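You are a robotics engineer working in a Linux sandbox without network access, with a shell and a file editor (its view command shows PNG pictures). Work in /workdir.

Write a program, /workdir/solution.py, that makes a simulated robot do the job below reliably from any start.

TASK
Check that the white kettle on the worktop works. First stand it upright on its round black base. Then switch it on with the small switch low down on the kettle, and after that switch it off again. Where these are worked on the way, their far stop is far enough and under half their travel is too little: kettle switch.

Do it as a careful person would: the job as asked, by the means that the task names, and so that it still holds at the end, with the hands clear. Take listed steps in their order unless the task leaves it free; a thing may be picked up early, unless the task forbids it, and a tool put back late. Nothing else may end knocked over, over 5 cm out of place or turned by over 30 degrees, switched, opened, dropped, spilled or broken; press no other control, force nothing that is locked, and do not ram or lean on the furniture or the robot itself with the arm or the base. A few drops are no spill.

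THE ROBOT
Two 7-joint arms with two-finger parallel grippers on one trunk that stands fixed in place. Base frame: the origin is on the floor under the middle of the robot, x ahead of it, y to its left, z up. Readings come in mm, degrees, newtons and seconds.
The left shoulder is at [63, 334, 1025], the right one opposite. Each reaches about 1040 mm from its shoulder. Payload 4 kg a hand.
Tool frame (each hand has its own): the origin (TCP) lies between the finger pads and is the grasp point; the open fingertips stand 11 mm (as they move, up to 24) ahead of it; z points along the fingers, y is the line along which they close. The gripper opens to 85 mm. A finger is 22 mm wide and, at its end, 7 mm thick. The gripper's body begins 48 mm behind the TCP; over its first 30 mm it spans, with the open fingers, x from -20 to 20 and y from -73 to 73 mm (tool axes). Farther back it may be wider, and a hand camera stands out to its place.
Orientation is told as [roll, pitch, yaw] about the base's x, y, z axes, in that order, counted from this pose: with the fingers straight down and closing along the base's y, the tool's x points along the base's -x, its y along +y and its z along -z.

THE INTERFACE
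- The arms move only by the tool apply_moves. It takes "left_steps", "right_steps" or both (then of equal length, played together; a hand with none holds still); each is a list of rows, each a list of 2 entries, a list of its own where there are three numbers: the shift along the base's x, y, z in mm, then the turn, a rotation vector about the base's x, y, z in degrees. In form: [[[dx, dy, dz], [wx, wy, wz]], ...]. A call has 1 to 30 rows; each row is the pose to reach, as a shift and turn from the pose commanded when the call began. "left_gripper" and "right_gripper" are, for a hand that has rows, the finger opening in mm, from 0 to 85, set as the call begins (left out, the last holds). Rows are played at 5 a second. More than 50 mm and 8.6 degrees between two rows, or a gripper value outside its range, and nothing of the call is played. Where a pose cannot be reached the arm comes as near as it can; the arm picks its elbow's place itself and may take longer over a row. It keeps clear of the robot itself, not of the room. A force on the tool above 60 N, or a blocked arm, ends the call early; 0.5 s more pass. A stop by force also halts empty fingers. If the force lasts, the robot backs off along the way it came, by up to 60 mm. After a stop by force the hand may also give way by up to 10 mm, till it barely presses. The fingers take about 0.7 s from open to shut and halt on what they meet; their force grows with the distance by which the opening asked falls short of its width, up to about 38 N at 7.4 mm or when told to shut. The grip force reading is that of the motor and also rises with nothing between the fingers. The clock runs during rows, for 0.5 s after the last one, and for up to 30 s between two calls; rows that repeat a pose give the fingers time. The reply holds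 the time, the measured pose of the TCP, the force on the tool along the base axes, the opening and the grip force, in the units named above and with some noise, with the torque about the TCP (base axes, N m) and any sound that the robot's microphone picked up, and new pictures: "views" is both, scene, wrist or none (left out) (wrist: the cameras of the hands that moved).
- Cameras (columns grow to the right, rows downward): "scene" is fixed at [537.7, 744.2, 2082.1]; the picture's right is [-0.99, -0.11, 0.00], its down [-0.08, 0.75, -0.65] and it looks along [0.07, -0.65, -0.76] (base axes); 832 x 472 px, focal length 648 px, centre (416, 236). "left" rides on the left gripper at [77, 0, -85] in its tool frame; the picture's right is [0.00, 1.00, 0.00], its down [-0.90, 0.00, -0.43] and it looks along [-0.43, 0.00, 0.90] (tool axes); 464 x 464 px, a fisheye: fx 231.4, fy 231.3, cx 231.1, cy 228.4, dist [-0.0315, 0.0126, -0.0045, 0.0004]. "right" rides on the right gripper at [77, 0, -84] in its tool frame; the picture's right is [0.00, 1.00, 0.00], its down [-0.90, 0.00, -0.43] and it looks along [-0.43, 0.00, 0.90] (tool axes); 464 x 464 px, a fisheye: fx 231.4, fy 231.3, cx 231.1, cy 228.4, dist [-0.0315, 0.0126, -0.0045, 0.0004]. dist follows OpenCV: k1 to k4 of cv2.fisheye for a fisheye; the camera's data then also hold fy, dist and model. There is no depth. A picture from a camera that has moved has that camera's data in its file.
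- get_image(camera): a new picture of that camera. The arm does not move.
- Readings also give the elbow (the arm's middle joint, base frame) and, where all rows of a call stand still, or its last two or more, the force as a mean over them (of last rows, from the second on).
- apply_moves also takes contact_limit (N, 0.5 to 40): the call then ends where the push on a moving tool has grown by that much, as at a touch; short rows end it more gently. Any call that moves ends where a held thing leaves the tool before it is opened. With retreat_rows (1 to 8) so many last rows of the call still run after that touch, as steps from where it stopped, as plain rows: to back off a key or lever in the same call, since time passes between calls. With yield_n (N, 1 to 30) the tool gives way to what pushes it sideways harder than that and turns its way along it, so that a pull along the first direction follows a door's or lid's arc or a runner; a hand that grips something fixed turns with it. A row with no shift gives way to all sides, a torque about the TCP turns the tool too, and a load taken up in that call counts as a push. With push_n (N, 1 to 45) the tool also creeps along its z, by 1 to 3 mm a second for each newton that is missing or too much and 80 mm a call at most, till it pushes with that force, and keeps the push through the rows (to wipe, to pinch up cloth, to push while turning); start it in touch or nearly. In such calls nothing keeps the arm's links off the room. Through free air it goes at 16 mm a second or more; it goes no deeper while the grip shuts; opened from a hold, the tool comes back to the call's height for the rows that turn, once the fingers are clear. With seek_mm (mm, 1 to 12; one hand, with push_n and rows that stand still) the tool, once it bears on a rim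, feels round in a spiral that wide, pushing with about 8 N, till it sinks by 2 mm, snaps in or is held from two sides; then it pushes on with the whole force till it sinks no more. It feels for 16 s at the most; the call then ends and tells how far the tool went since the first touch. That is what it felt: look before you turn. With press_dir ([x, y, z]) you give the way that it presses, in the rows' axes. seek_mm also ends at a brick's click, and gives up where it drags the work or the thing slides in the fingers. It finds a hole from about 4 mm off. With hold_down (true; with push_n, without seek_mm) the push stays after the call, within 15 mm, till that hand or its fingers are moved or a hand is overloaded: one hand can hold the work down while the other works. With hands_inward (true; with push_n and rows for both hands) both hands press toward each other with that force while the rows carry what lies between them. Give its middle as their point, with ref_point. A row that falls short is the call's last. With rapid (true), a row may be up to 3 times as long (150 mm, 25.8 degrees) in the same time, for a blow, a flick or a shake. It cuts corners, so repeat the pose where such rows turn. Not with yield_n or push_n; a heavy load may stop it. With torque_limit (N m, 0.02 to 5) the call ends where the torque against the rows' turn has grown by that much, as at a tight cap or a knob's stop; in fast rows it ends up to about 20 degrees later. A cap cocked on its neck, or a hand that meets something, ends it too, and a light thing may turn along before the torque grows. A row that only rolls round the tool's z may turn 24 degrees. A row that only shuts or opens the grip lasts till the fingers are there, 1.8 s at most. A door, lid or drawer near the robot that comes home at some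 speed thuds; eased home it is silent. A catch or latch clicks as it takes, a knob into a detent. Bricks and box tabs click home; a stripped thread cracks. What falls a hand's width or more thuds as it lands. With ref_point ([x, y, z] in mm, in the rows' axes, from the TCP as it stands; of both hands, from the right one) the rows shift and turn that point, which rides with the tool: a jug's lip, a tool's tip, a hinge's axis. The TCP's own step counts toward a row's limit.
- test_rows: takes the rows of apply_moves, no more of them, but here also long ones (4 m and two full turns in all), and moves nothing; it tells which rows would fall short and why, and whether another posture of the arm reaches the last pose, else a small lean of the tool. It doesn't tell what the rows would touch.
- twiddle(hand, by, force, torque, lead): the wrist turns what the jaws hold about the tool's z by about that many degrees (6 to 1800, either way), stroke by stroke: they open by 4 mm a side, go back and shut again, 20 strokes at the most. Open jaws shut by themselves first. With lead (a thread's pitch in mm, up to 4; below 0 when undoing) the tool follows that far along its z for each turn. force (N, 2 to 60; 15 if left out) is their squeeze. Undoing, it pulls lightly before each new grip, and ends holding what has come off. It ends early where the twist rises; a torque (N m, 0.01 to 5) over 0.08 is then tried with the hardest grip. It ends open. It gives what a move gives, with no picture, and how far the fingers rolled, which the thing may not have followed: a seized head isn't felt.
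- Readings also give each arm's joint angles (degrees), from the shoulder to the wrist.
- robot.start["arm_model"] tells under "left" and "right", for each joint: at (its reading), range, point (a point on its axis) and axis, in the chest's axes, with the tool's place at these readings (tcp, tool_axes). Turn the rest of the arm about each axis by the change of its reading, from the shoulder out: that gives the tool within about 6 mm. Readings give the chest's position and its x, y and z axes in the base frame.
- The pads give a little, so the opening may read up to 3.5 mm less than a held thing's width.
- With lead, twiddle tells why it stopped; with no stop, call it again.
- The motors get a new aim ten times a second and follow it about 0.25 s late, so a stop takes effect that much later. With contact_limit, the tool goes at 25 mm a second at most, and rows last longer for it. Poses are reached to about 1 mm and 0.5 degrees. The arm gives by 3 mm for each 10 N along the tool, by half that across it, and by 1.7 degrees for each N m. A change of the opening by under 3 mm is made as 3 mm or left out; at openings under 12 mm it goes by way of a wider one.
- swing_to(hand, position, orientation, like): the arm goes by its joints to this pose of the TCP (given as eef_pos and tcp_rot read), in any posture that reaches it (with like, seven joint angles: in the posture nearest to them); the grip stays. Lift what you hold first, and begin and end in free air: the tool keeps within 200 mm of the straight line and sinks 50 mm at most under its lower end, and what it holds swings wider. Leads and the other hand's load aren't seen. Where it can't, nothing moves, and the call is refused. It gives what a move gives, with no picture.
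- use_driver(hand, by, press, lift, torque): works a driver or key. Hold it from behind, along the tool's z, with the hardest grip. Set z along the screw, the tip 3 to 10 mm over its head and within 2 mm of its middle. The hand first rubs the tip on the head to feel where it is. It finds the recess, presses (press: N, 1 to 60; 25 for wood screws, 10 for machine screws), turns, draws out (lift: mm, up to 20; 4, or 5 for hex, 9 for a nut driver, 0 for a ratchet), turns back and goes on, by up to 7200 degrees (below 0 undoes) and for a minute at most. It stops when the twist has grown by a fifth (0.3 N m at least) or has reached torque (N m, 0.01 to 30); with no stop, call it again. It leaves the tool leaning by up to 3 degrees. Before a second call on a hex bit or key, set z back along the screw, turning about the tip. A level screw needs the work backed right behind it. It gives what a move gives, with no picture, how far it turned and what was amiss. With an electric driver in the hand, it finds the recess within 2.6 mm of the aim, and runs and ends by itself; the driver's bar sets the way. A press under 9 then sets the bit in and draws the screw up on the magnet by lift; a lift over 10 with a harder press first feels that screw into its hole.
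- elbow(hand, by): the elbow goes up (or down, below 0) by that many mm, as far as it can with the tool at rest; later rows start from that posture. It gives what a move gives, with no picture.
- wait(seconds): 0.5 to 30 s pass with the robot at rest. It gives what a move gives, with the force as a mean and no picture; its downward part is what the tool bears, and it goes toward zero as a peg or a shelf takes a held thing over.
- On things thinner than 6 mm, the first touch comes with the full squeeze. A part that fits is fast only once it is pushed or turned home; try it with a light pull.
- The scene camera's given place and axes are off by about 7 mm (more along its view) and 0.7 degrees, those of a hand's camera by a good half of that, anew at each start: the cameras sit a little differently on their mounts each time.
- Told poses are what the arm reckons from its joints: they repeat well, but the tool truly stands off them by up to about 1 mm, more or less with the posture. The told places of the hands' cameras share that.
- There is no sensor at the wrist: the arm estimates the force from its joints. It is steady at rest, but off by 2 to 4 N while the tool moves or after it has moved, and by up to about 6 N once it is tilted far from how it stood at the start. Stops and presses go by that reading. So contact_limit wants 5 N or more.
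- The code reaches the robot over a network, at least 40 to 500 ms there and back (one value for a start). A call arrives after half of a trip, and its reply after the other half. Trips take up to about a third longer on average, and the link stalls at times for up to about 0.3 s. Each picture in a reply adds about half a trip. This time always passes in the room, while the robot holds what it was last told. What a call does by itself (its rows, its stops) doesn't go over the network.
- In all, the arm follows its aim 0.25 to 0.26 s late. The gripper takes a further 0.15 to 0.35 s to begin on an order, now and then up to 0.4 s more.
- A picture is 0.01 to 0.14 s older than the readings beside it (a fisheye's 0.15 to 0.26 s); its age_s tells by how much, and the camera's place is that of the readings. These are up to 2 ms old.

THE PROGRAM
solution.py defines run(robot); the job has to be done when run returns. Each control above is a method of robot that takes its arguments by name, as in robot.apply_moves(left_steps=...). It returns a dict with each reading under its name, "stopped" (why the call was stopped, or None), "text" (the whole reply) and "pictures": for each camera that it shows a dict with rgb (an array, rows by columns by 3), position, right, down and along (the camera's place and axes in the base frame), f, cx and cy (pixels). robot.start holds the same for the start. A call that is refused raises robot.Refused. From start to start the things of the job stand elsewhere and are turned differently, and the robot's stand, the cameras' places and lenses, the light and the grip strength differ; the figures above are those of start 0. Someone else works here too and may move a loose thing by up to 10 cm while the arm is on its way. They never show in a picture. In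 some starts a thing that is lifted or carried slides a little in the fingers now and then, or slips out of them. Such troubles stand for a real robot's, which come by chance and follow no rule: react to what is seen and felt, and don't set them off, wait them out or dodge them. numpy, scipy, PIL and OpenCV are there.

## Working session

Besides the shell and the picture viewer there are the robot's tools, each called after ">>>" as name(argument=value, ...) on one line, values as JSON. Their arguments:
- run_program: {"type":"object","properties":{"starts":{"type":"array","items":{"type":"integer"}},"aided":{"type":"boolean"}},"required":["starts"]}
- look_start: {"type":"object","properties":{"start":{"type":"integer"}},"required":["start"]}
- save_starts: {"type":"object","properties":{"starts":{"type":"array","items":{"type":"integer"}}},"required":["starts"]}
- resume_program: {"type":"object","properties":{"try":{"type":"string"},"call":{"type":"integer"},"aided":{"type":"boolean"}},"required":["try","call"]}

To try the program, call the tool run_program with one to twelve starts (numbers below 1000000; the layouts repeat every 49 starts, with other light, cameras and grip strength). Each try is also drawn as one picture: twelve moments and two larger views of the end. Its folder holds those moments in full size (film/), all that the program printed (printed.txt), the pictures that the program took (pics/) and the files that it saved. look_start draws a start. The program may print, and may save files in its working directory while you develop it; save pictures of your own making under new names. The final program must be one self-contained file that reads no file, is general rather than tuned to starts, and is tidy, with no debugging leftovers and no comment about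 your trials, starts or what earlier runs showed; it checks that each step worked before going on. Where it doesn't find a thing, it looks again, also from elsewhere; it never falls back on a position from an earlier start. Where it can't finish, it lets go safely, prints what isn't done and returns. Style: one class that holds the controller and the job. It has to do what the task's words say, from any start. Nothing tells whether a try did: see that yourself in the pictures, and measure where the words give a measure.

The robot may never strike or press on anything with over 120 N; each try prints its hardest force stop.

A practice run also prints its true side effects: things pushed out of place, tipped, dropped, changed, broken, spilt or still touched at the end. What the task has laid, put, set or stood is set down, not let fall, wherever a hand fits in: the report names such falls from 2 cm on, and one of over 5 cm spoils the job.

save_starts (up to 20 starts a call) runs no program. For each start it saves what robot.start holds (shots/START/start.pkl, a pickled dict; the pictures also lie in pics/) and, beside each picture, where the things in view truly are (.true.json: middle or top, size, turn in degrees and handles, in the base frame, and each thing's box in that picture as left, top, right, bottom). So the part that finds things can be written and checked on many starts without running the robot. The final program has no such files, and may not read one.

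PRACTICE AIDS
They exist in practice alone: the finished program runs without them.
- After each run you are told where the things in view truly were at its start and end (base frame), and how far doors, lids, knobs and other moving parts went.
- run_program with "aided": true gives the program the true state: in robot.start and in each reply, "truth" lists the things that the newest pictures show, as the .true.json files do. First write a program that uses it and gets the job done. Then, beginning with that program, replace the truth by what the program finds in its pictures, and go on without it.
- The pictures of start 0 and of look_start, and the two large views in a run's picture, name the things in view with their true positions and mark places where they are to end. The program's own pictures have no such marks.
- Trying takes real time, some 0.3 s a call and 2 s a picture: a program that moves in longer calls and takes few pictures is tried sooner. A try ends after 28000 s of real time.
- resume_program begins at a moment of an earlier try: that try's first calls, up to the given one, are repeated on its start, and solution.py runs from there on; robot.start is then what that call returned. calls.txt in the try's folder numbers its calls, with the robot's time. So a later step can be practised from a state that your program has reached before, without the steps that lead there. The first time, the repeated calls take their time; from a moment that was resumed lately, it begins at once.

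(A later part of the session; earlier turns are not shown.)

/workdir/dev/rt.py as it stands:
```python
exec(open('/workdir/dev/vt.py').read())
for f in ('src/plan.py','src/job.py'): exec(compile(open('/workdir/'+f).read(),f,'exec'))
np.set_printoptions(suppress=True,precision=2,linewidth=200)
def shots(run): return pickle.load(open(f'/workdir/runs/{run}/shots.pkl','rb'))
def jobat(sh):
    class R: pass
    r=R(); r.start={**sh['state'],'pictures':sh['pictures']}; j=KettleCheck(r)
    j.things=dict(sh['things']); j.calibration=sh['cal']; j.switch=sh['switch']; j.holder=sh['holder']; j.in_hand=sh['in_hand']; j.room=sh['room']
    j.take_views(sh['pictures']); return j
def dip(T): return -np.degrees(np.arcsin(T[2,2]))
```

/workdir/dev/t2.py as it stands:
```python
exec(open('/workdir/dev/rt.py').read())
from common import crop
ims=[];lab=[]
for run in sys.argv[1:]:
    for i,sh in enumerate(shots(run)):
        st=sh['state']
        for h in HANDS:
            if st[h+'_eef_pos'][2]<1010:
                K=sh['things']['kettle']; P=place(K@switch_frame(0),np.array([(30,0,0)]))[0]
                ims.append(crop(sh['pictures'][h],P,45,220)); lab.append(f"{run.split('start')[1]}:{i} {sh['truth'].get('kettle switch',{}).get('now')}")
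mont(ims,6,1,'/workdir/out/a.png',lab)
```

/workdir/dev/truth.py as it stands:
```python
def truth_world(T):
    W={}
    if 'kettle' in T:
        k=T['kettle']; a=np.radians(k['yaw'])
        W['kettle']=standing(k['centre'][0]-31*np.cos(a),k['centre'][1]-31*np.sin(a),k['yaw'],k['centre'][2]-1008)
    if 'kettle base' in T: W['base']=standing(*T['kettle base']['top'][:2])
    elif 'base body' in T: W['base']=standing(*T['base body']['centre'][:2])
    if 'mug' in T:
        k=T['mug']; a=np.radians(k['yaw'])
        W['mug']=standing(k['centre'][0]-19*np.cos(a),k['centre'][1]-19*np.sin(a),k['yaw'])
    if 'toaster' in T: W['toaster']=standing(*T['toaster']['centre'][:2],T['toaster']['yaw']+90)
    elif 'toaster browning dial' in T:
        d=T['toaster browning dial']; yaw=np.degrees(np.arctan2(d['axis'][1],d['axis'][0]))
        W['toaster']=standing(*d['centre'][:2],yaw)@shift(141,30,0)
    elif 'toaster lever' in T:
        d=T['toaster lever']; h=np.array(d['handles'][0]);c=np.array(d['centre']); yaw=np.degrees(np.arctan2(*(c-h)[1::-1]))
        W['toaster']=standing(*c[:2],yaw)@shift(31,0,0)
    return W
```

View /workdir/out/a.png

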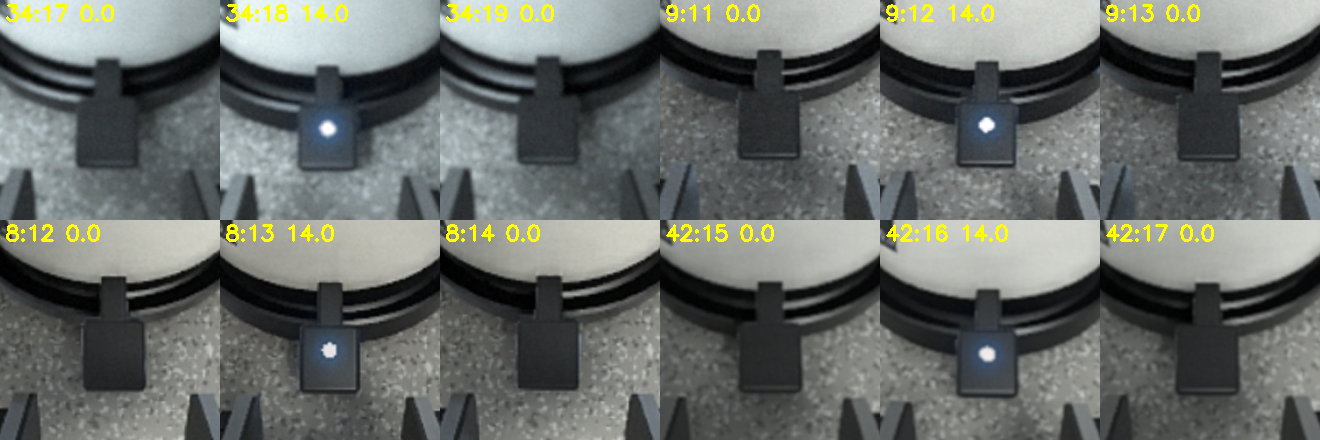

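>>> run_program(starts=[0,6,7,14,15], aided=true)

```text
start 0: the program ran to its end; ended at 358 s after 183 calls; force stops 0; side effects: none; picture: runs/020_start0/film.png
truly, at the start (base frame, mm): kettle middle [560.0, -219.0, 1008.0], turned -79.0 degrees; kettle base top [965.0, 116.0, 927.0], turned 54.0 degrees; kettle switch middle [470.0, -261.0, 932.0], turned to -0.0 degrees (shut 0.0, open 14.0); kettle lid middle [555.0, -191.0, 1109.0], turned to -0.0 degrees (shut 0.0, open 82.0); mug middle [633.0, 105.0, 957.0], turned 155.0 degrees; toaster browning dial middle [678.0, -421.0, 948.0], turned to 100.0 degrees (shut 0.0, open 250.0)
truly, at the end (base frame, mm): kettle middle [932.0, 116.0, 1027.0], turned -168.0 degrees; kettle switch middle [890.0, 202.0, 946.0], turned to 0.0 degrees (shut 0.0, open 14.0); kettle lid middle [957.0, 126.0, 1128.0], turned to -0.0 degrees (shut 0.0, open 82.0); tap spout middle [1015.0, 561.0, 1182.0], turned to 0.0 degrees (shut 0.0, open 60.0); mug middle [633.0, 105.0, 957.0], turned 155.0 degrees; toaster browning dial middle [678.0, -421.0, 948.0], turned to 100.0 degrees (shut 0.0, open 250.0); toaster lever middle [790.0, -401.0, 1036.0], slid to -0.0 (shut 0.0, open 76.0); kettle base middle [965.0, 116.0, 921.0], turned 145.0 degrees
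truly, parts that move: kettle switch turns from 0 (shut) to 14 (open) degrees: -0 at the start, -0 to 14 on the way, 0 at the end; kettle lid turns from 0 (shut) to 82 (open) degrees: -0 at the start, -0 to -0 on the way, -0 at the end; toaster browning dial turns from 0 (shut) to 250 (open) degrees: 100 at the start, 100 to 100 on the way, 100 at the end; toaster lever slides from 0 (shut) to 76 (open) mm: -0 at the start, -0 to -0 on the way, -0 at the end; top pantry unit drawer slides from 0 (shut) to 475 (open) mm: 0 at the start, 0 to 0 on the way, 0 at the end; toaster cancel button slides from 0 (shut) to 2 (open) mm: -0 at the start, -0 to -0 on the way, -0 at the end; tap lever turns from 0 (shut) to 40 (open) degrees: -0 at the start, -0 to -0 on the way, -0 at the end; tap spout turns from 0 (shut) to 60 (open) degrees: 0 at the start, 0 to 0 on the way, 0 at the end
The kettle stands on its base and has been switched on and off.

start 6: the program ran to its end; ended at 239 s after 100 calls; force stops 0; side effects: none; picture: runs/020_start6/film.png
truly, at the start (base frame, mm): kettle middle [634.0, -116.0, 1008.0], turned -101.0 degrees; kettle base top [876.0, -105.0, 927.0], turned 18.0 degrees; kettle switch middle [535.0, -122.0, 932.0], turned to -0.0 degrees (shut 0.0, open 14.0); kettle lid middle [640.0, -89.0, 1109.0], turned to -0.0 degrees (shut 0.0, open 82.0); mug middle [681.0, 154.0, 957.0], turned 154.0 degrees
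truly, at the end (base frame, mm): kettle middle [847.0, -120.0, 1028.0], turned -162.0 degrees; kettle switch middle [794.0, -30.0, 958.0], turned to 0.0 degrees (shut 0.0, open 14.0); kettle lid middle [874.0, -118.0, 1129.0], turned to -0.0 degrees (shut 0.0, open 82.0); mug middle [681.0, 154.0, 957.0], turned 154.0 degrees; toaster browning dial middle [714.0, -373.0, 948.0], turned to 100.0 degrees (shut 0.0, open 250.0); kettle base middle [876.0, -105.0, 921.0], turned 108.0 degrees; toaster lever middle [826.0, -356.0, 1036.0], slid to -0.0 (shut 0.0, open 76.0); kettle base cord middle [967.0, -100.0, 954.0]
truly, parts that move: kettle switch turns from 0 (shut) to 14 (open) degrees: -0 at the start, -0 to 14 on the way, 0 at the end; kettle lid turns from 0 (shut) to 82 (open) degrees: -0 at the start, -0 to -0 on the way, -0 at the end; toaster browning dial turns from 0 (shut) to 250 (open) degrees: 100 at the start, 100 to 100 on the way, 100 at the end; toaster lever slides from 0 (shut) to 76 (open) mm: -0 at the start, -0 to -0 on the way, -0 at the end; toaster cancel button slides from 0 (shut) to 2 (open) mm: -0 at the start, -0 to -0 on the way, -0 at the end; top pantry unit drawer slides from 0 (shut) to 475 (open) mm: 0 at the start, 0 to 0 on the way, 0 at the end; second pantry unit drawer slides from 0 (shut) to 475 (open) mm: 0 at the start, 0 to 0 on the way, 0 at the end
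The kettle stands on its base and has been switched on and off.

start 7: the program ran to its end; ended at 441 s after 183 calls; force stops 0; side effects: none; picture: runs/020_start7/film.png
truly, at the start (base frame, mm): kettle middle [538.0, -276.0, 1008.0], turned -75.0 degrees; kettle base top [904.0, 51.0, 916.0], turned 80.0 degrees; kettle switch middle [451.0, -324.0, 932.0], turned to -0.0 degrees (shut 0.0, open 14.0); kettle lid middle [532.0, -248.0, 1109.0], turned to -0.0 degrees (shut 0.0, open 82.0); toaster browning dial middle [665.0, -381.0, 948.0], turned to 100.0 degrees (shut 0.0, open 250.0); mug middle [595.0, 142.0, 957.0], turned 158.0 degrees
truly, at the end (base frame, mm): kettle middle [873.0, 50.0, 1031.0], turned 176.0 degrees; kettle switch middle [856.0, 148.0, 955.0], turned to 0.0 degrees (shut 0.0, open 14.0); kettle lid middle [901.0, 48.0, 1132.0], turned to -0.0 degrees (shut 0.0, open 82.0); mug middle [595.0, 142.0, 957.0], turned 158.0 degrees; toaster lever middle [776.0, -355.0, 1036.0], slid to -0.0 (shut 0.0, open 76.0); toaster browning dial middle [665.0, -381.0, 948.0], turned to 100.0 degrees (shut 0.0, open 250.0); kettle base middle [904.0, 50.0, 921.0], turned -9.0 degrees; tap spout middle [955.0, 616.0, 1182.0], turned to 0.0 degrees (shut 0.0, open 60.0)
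truly, parts that move: kettle switch turns from 0 (shut) to 14 (open) degrees: -0 at the start, -0 to 14 on the way, 0 at the end; kettle lid turns from 0 (shut) to 82 (open) degrees: -0 at the start, -0 to -0 on the way, -0 at the end; toaster browning dial turns from 0 (shut) to 250 (open) degrees: 100 at the start, 100 to 100 on the way, 100 at the end; toaster lever slides from 0 (shut) to 76 (open) mm: -0 at the start, -0 to -0 on the way, -0 at the end; top pantry unit drawer slides from 0 (shut) to 475 (open) mm: 0 at the start, 0 to 0 on the way, 0 at the end; toaster cancel button slides from 0 (shut) to 2 (open) mm: -0 at the start, -0 to -0 on the way, -0 at the end; tap lever turns from 0 (shut) to 40 (open) degrees: -0 at the start, -0 to -0 on the way, -0 at the end; tap spout turns from 0 (shut) to 60 (open) degrees: 0 at the start, 0 to 0 on the way, 0 at the end
Setback: the switch did not flip
Setback: the switch did not flip
Setback: the switch did not flip
Setback: the switch did not flip
Not done: switch it on, switch it off

start 14: the program ran to its end; ended at 228 s after 118 calls; force stops 0; side effects: none; picture: runs/020_start14/film.png
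truly, at the start (base frame, mm): kettle middle [506.0, 357.0, 1008.0], turned 51.0 degrees; kettle base top [658.0, 789.0, 927.0], turned 102.0 degrees; kettle switch middle [597.0, 315.0, 932.0], turned to -0.0 degrees (shut 0.0, open 14.0); kettle lid middle [488.0, 335.0, 1109.0], turned to -0.0 degrees (shut 0.0, open 82.0); mug middle [321.0, 574.0, 957.0], turned -154.0 degrees
truly, at the end (base frame, mm): kettle middle [646.0, 759.0, 1030.0], turned -108.0 degrees; kettle switch middle [548.0, 764.0, 952.0], turned to 0.0 degrees (shut 0.0, open 14.0); kettle lid middle [652.0, 787.0, 1131.0], turned to -0.0 degrees (shut 0.0, open 82.0); mug middle [321.0, 574.0, 957.0], turned -154.0 degrees; kettle base middle [658.0, 789.0, 921.0], turned -168.0 degrees; kettle base cord middle [709.0, 765.0, 950.0]; kettle base plug middle [831.0, 747.0, 1080.0], turned -44.0 degrees
truly, parts that move: kettle switch turns from 0 (shut) to 14 (open) degrees: -0 at the start, -0 to 14 on the way, 0 at the end; kettle lid turns from 0 (shut) to 82 (open) degrees: -0 at the start, -0 to -0 on the way, -0 at the end; toaster lever slides from 0 (shut) to 76 (open) mm: -0 at the start, -0 to -0 on the way, -0 at the end; toaster browning dial turns from 0 (shut) to 250 (open) degrees: 100 at the start, 100 to 100 on the way, 100 at the end; top pantry unit drawer slides from 0 (shut) to 475 (open) mm: 0 at the start, 0 to 0 on the way, 0 at the end; toaster cancel button slides from 0 (shut) to 2 (open) mm: -0 at the start, -0 to -0 on the way, -0 at the end; second pantry unit drawer slides from 0 (shut) to 475 (open) mm: 0 at the start, 0 to 0 on the way, 0 at the end
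The kettle stands on its base and has been switched on and off.

start 15: the program ran to its end; ended at 378 s after 173 calls; force stops 0; side effects: none; picture: runs/020_start15/film.png
truly, at the start (base frame, mm): kettle middle [569.0, 16.0, 1008.0], turned 162.0 degrees; kettle base top [905.0, 189.0, 927.0], turned -30.0 degrees; kettle switch middle [577.0, 115.0, 932.0], turned to -0.0 degrees (shut 0.0, open 14.0); kettle lid middle [596.0, 7.0, 1109.0], turned to -0.0 degrees (shut 0.0, open 82.0); mug middle [583.0, 213.0, 957.0], turned 158.0 degrees; toaster browning dial middle [656.0, -310.0, 948.0], turned to 100.0 degrees (shut 0.0, open 250.0)
truly, at the end (base frame, mm): kettle middle [926.0, 180.0, 1026.0], turned -160.0 degrees; kettle switch middle [876.0, 264.0, 950.0], turned to 0.0 degrees (shut 0.0, open 14.0); kettle lid middle [947.0, 186.0, 1129.0], turned to -0.0 degrees (shut 0.0, open 82.0); toaster browning dial middle [656.0, -310.0, 948.0], turned to 100.0 degrees (shut 0.0, open 250.0); toaster lever middle [767.0, -284.0, 1036.0], slid to -0.0 (shut 0.0, open 76.0); mug middle [583.0, 213.0, 957.0], turned 158.0 degrees; tap spout middle [941.0, 689.0, 1182.0], turned to 0.0 degrees (shut 0.0, open 60.0); kettle base middle [962.0, 196.0, 921.0], turned 34.0 degrees; toaster middle [798.0, -285.0, 1005.0], turned -92.0 degrees
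truly, parts that move: kettle switch turns from 0 (shut) to 14 (open) degrees: -0 at the start, -0 to 14 on the way, 0 at the end; kettle lid turns from 0 (shut) to 82 (open) degrees: -0 at the start, -0 to -0 on the way, -0 at the end; toaster browning dial turns from 0 (shut) to 250 (open) degrees: 100 at the start, 100 to 100 on the way, 100 at the end; toaster lever slides from 0 (shut) to 76 (open) mm: -0 at the start, -0 to -0 on the way, -0 at the end; top pantry unit drawer slides from 0 (shut) to 475 (open) mm: 0 at the start, 0 to 0 on the way, 0 at the end; toaster cancel button slides from 0 (shut) to 2 (open) mm: -0 at the start, -0 to -0 on the way, -0 at the end; tap spout turns from 0 (shut) to 60 (open) degrees: 0 at the start, 0 to 0 on the way, 0 at the end; tap lever turns from 0 (shut) to 40 (open) degrees: -0 at the start, -0 to -0 on the way, -0 at the end
Setback: the kettle does not come to rest over its base
The kettle stands on its base and has been switched on and off.
```

```bash
cd /workdir && python3 dev/t2.py 020_start0 020_start6 020_start7 020_start14 020_start15; sed -n '/carry to/,$p' runs/020_start15/log.txt | grep -v "elbow\|spot" | cut -c1-175 | head -48
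```

```text
  63.9 PLAN left carry to -179 n16 True [ 24.  18. -63. 109. -74. -94.  64.] [-20, -20, -20, -20, -20, -20, -20, -20, -20, -20, -20, -20, -20, -20, -20, -20]
  63.9 REFUSED swing_to it found no way there; nothing moved left [-23.  15. -81.  81.  -9. -24.  70.] from [array([ -8.,   9., -71.,  68.,  32.,  82., 119.]), array([ -0.,  -
  63.9 REFUSED swing_to it found no way there; nothing moved left [ 13.   1. -55.  90.   2. -21. 104.] from [array([ -8.,   9., -71.,  68.,  32.,  82., 119.]), array([ -0.,  -
  73.8   swing l 0 [ 646    9 1655] F [0.6, -1.2, -2.5] g 50.4 q [-17  24 -69  54  -7   4 125] s-38  ('like', array([-20,  22, -70,  56, -13,   4, 130])) 
  79.8   swing l 0 [ 468    2 1290] F [0.4, 0.0, -1.7] g 50.4 q [ 26  19 -60 108 -73 -94  64] s-20   
  79.8 LOOK5 k q0.89 [601.4   4.9 910.3] y-179 t0.2 err[2.4 0.4 0.3 0.3] ; b q0.86 [906.1 188.5 910.7] y-0 t0.2 err[ 1.1 -0.5  0.7  0. ] tt0 0.1s
  92.0   apply l 9 [ 467    2 1063] F [0.5, -0.9, -1.2] g 50.4 q [  54   41  -27  125  -71 -102   22] s-17   
  92.0 LOOK6 k q0.87 [600.6   4.2 910.5] y-179 t0.2 err[ 1.6 -0.3  0.5 -0. ] ; b q0.88 [905.7 188.3 910.7] y-0 t0.2 err[ 0.7 -0.7  0.7  0. ] tt0 0.1s
  96.7   apply l 3 [ 513    4 1063] F [-0.1, 0.1, -1.3] g 50.4 q [ 49  41 -24 122 -65 -96  24] s-15   
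  98.8   apply l 3 [ 513    3 1064] F [0.2, -0.6, -0.5] g 23.0 q [ 50  40 -24 122 -65 -96  24] s-15   
 101.8   apply l 3 [ 514    2 1099] F [0.8, -0.9, -14.8] g 23.0 q [ 45  35 -30 120 -66 -94  32] s-17 t24  
 101.8 LOOK7 k q0.81 [599.7   3.8 942.7] y-179 t0.9 err[-0.3 -1.3 -0.3 -0.8] ; b q0.86 [905.7 189.3 911.2] y-0 t0.2 err[0.7 0.3 1.2 0. ] tt1 0.1s
 107.7   apply l 3 [ 546   -7 1102] F [1.4, -0.6, -14.9] g 23.0 q [ 41  38 -31 116 -62 -93  35] s-19 t31  
 110.0   apply l 3 [ 581  -14 1102] F [-0.3, -1.4, -14.6] g 23.0 q [ 39  39 -29 112 -59 -89  38] s-18 t37  
 111.4   apply l 2 [ 600   -4 1102] F [1.2, -0.9, -14.3] g 23.0 q [ 35  39 -30 112 -56 -87  37] s-18 t37  
 112.7   apply l 2 [ 621    9 1102] F [0.2, -0.7, -15.4] g 23.0 q [ 33  39 -28 112 -54 -84  37] s-17 t36  
 115.0   apply l 2 [ 641   21 1102] F [0.5, -1.4, -15.1] g 23.0 q [ 31  39 -27 110 -52 -82  37] s-17 t36  
 115.0 LOOK8 k q0.83 [726.6  23.8 946.5] y-178 t0.9 err[ 0.6 -0.3 -0.5 -0.5] ; b q0.87 [906.  188.6 910.2] y-0 t0.2 err[ 1.  -0.4  0.2  0. ] tt1 0.1s
 120.5   apply l 2 [ 661   32 1102] F [1.0, 0.6, -15.1] g 23.0 q [ 26  41 -30 110 -47 -82  38] s-19 t38  
 121.8   apply l 2 [ 682   46 1102] F [0.6, -1.4, -15.4] g 23.0 q [ 23  41 -29 109 -45 -79  37] s-19 t34  
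 123.9   apply l 2 [ 702   58 1102] F [1.8, -1.0, -16.0] g 23.0 q [ 21  41 -28 107 -43 -77  37] s-18 t30  
 125.5   apply l 3 [ 708   92 1102] F [-0.2, -0.9, -14.9] g 23.0 q [ 17  40 -27 110 -39 -76  34] s-17 t29  
 126.8   apply l 2 [ 730  104 1102] F [-0.1, 0.1, -14.9] g 23.0 q [ 15  40 -26 109 -36 -72  34] s-17 t27  
 126.8 LOOK9 k q0.85 [818.5 106.  947.4] y-179 t0.1 err[1.5 0.5 0.4 0.1] ; b q0.80 [906.3 189.  910.2] y-0 t0.3 err[1.3 0.  0.2 0. ] tt1 0.1s
 131.7   apply l 2 [ 749  117 1102] F [0.8, -0.6, -14.5] g 23.0 q [ 10  42 -30 107 -34 -71  36] s-20 t26  
 134.0   apply l 3 [ 758  150 1103] F [0.7, -0.7, -15.2] g 23.0 q [  6  41 -28 108 -30 -69  33] s-18 t26  
 135.5   apply l 2 [ 776  162 1102] F [-1.0, -1.6, -14.0] g 23.0 q [  4  42 -28 106 -27 -66  33] s-19 t23  
 136.8   apply l 2 [ 798  175 1102] F [-1.4, -1.6, -14.3] g 23.0 q [  3  43 -27 103 -25 -64  32] s-18 t17  
 138.3   apply l 2 [ 817  188 1102] F [0.0, -0.2, -14.2] g 23.0 q [  2  44 -26 100 -24 -61  32] s-18 t11  
 138.3 LOOK10 k q0.86 [904.8 188.2 947.7] y-179 t0.2 err[1.8 0.7 0.7 0.3] ; b q0.82 [940.9 193.8 910.4] y0 t0.1 err[ 1.9 -0.2  0.4  0. ] tt1 0.2s
 138.3 SETBACK RuntimeError: the kettle does not come to rest over its base
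 141.8   apply l 2 [ 799  176 1102] F [0.7, -0.5, -14.6] g 23.0 q [  3  43 -27 102 -26 -64  33] s-19 t16  
 143.2   apply l 2 [ 778  164 1103] F [-0.2, -0.7, -15.2] g 23.0 q [  4  42 -28 106 -28 -67  33] s-18 t22  
 144.5   apply l 2 [ 758  151 1103] F [0.1, -1.6, -14.4] g 23.0 q [  6  41 -28 108 -29 -70  33] s-18 t24  
 146.1   apply l 3 [ 750  119 1103] F [1.2, -0.7, -15.3] g 23.0 q [ 10  42 -29 107 -33 -72  36] s-19 t26  
 148.1   apply l 2 [ 730  104 1102] F [1.3, -0.8, -15.5] g 23.0 q [ 13  42 -30 108 -35 -75  36] s-20 t29  
 149.4   apply l 2 [ 709   94 1102] F [1.0, -0.8, -15.5] g 23.0 q [ 15  41 -30 110 -38 -78  36] s-20 t32  
 153.7   apply l 21 [ 709   94 1064] F [0.1, -1.0, -6.8] g 23.0 q [ 16  46 -29 111 -35 -83  32] s-21   stopped in row 17 (left hand): the force on the tool changed by as much 
 157.2   apply l 3 [ 709   93 1060] F [1.4, -0.7, -1.1] g 50.0 q [ 16  47 -29 111 -35 -83  32] s-21   
 169.1   apply l 11 [ 664   92 1290] F [-0.3, -0.4, -2.5] g 50.0 q [ 11  19 -37 103 -58 -60  57] s-13   
 177.1   swing l 0 [ 470  290 1290] F [1.8, -0.5, -0.7] g 50.0 q [ -4  -8   1  79 -15  76  24] s-0   
 179.2   apply l 3 [ 470  290 1290] F [1.9, -0.4, -0.6] g 85.3 q [ -4  -8   1  79 -15  76  24] s-0   
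 181.5   swing r 0 [ 470 -290 1290] F [0.2, 0.8, 0.8] g 85.3 q [  5   0  23  72 -31  92  60] s-0  ('like', array([-17,   1,   0,  71, -31,  91,  59])) 
 181.5 LOOK11 k q0.89 [797.5  97.  910.2] y-179 t0.4 err[ 2.5 -0.5  0.2  0.3] ; b q0.81 [940.5 192.9 910.2] y0 t0.1 err[ 1.5 -1.1  0.2  0. ] tt0 0.1s
 181.5 PLAN left turn 20 lean 0 [ 29.  15.  -0.  61.  18.  64. 146.] []
 191.8   swing l 0 [ 634  111 1290] F [-0.7, -0.2, -1.9] g 85.3 q [ 27  15  -3  60  19  65 146] s-1   
 191.8 LOOK12 k q0.89 [797.6  97.2 910.7] y-179 t0.1 err[ 2.6 -0.3  0.7  0.1] ; b q0.82 [941.2 193.2 910.6] y0 t0.2 err[ 2.2 -0.8  0.6  0. ] tt0 0.1s
 201.7   apply l 7 [ 678   96 1128] F [-0.9, -1.2, 0.2] g 50.0 q [ 26  29  -2  60  16  64 148] s-1   
```

View /workdir/out/a.png

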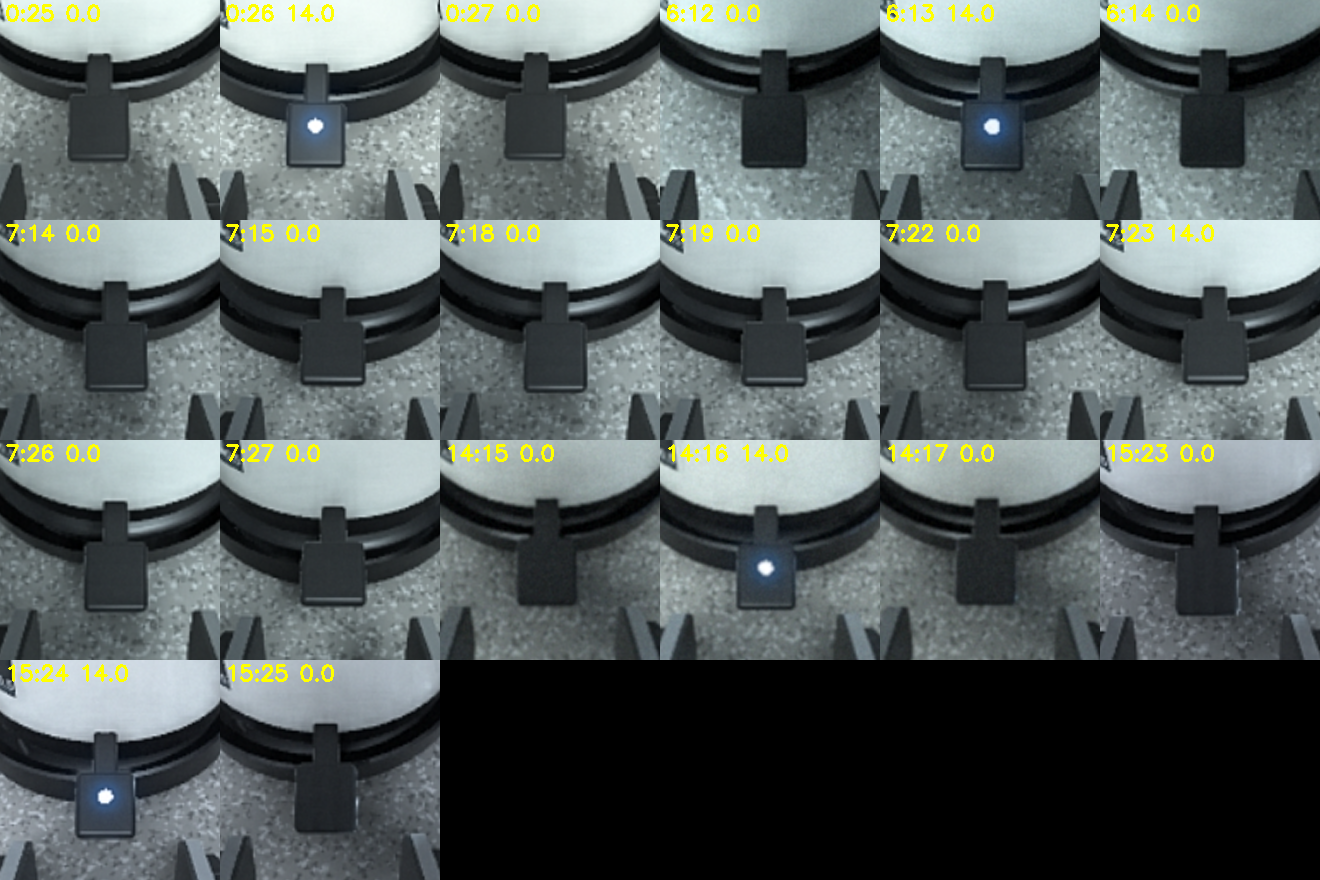

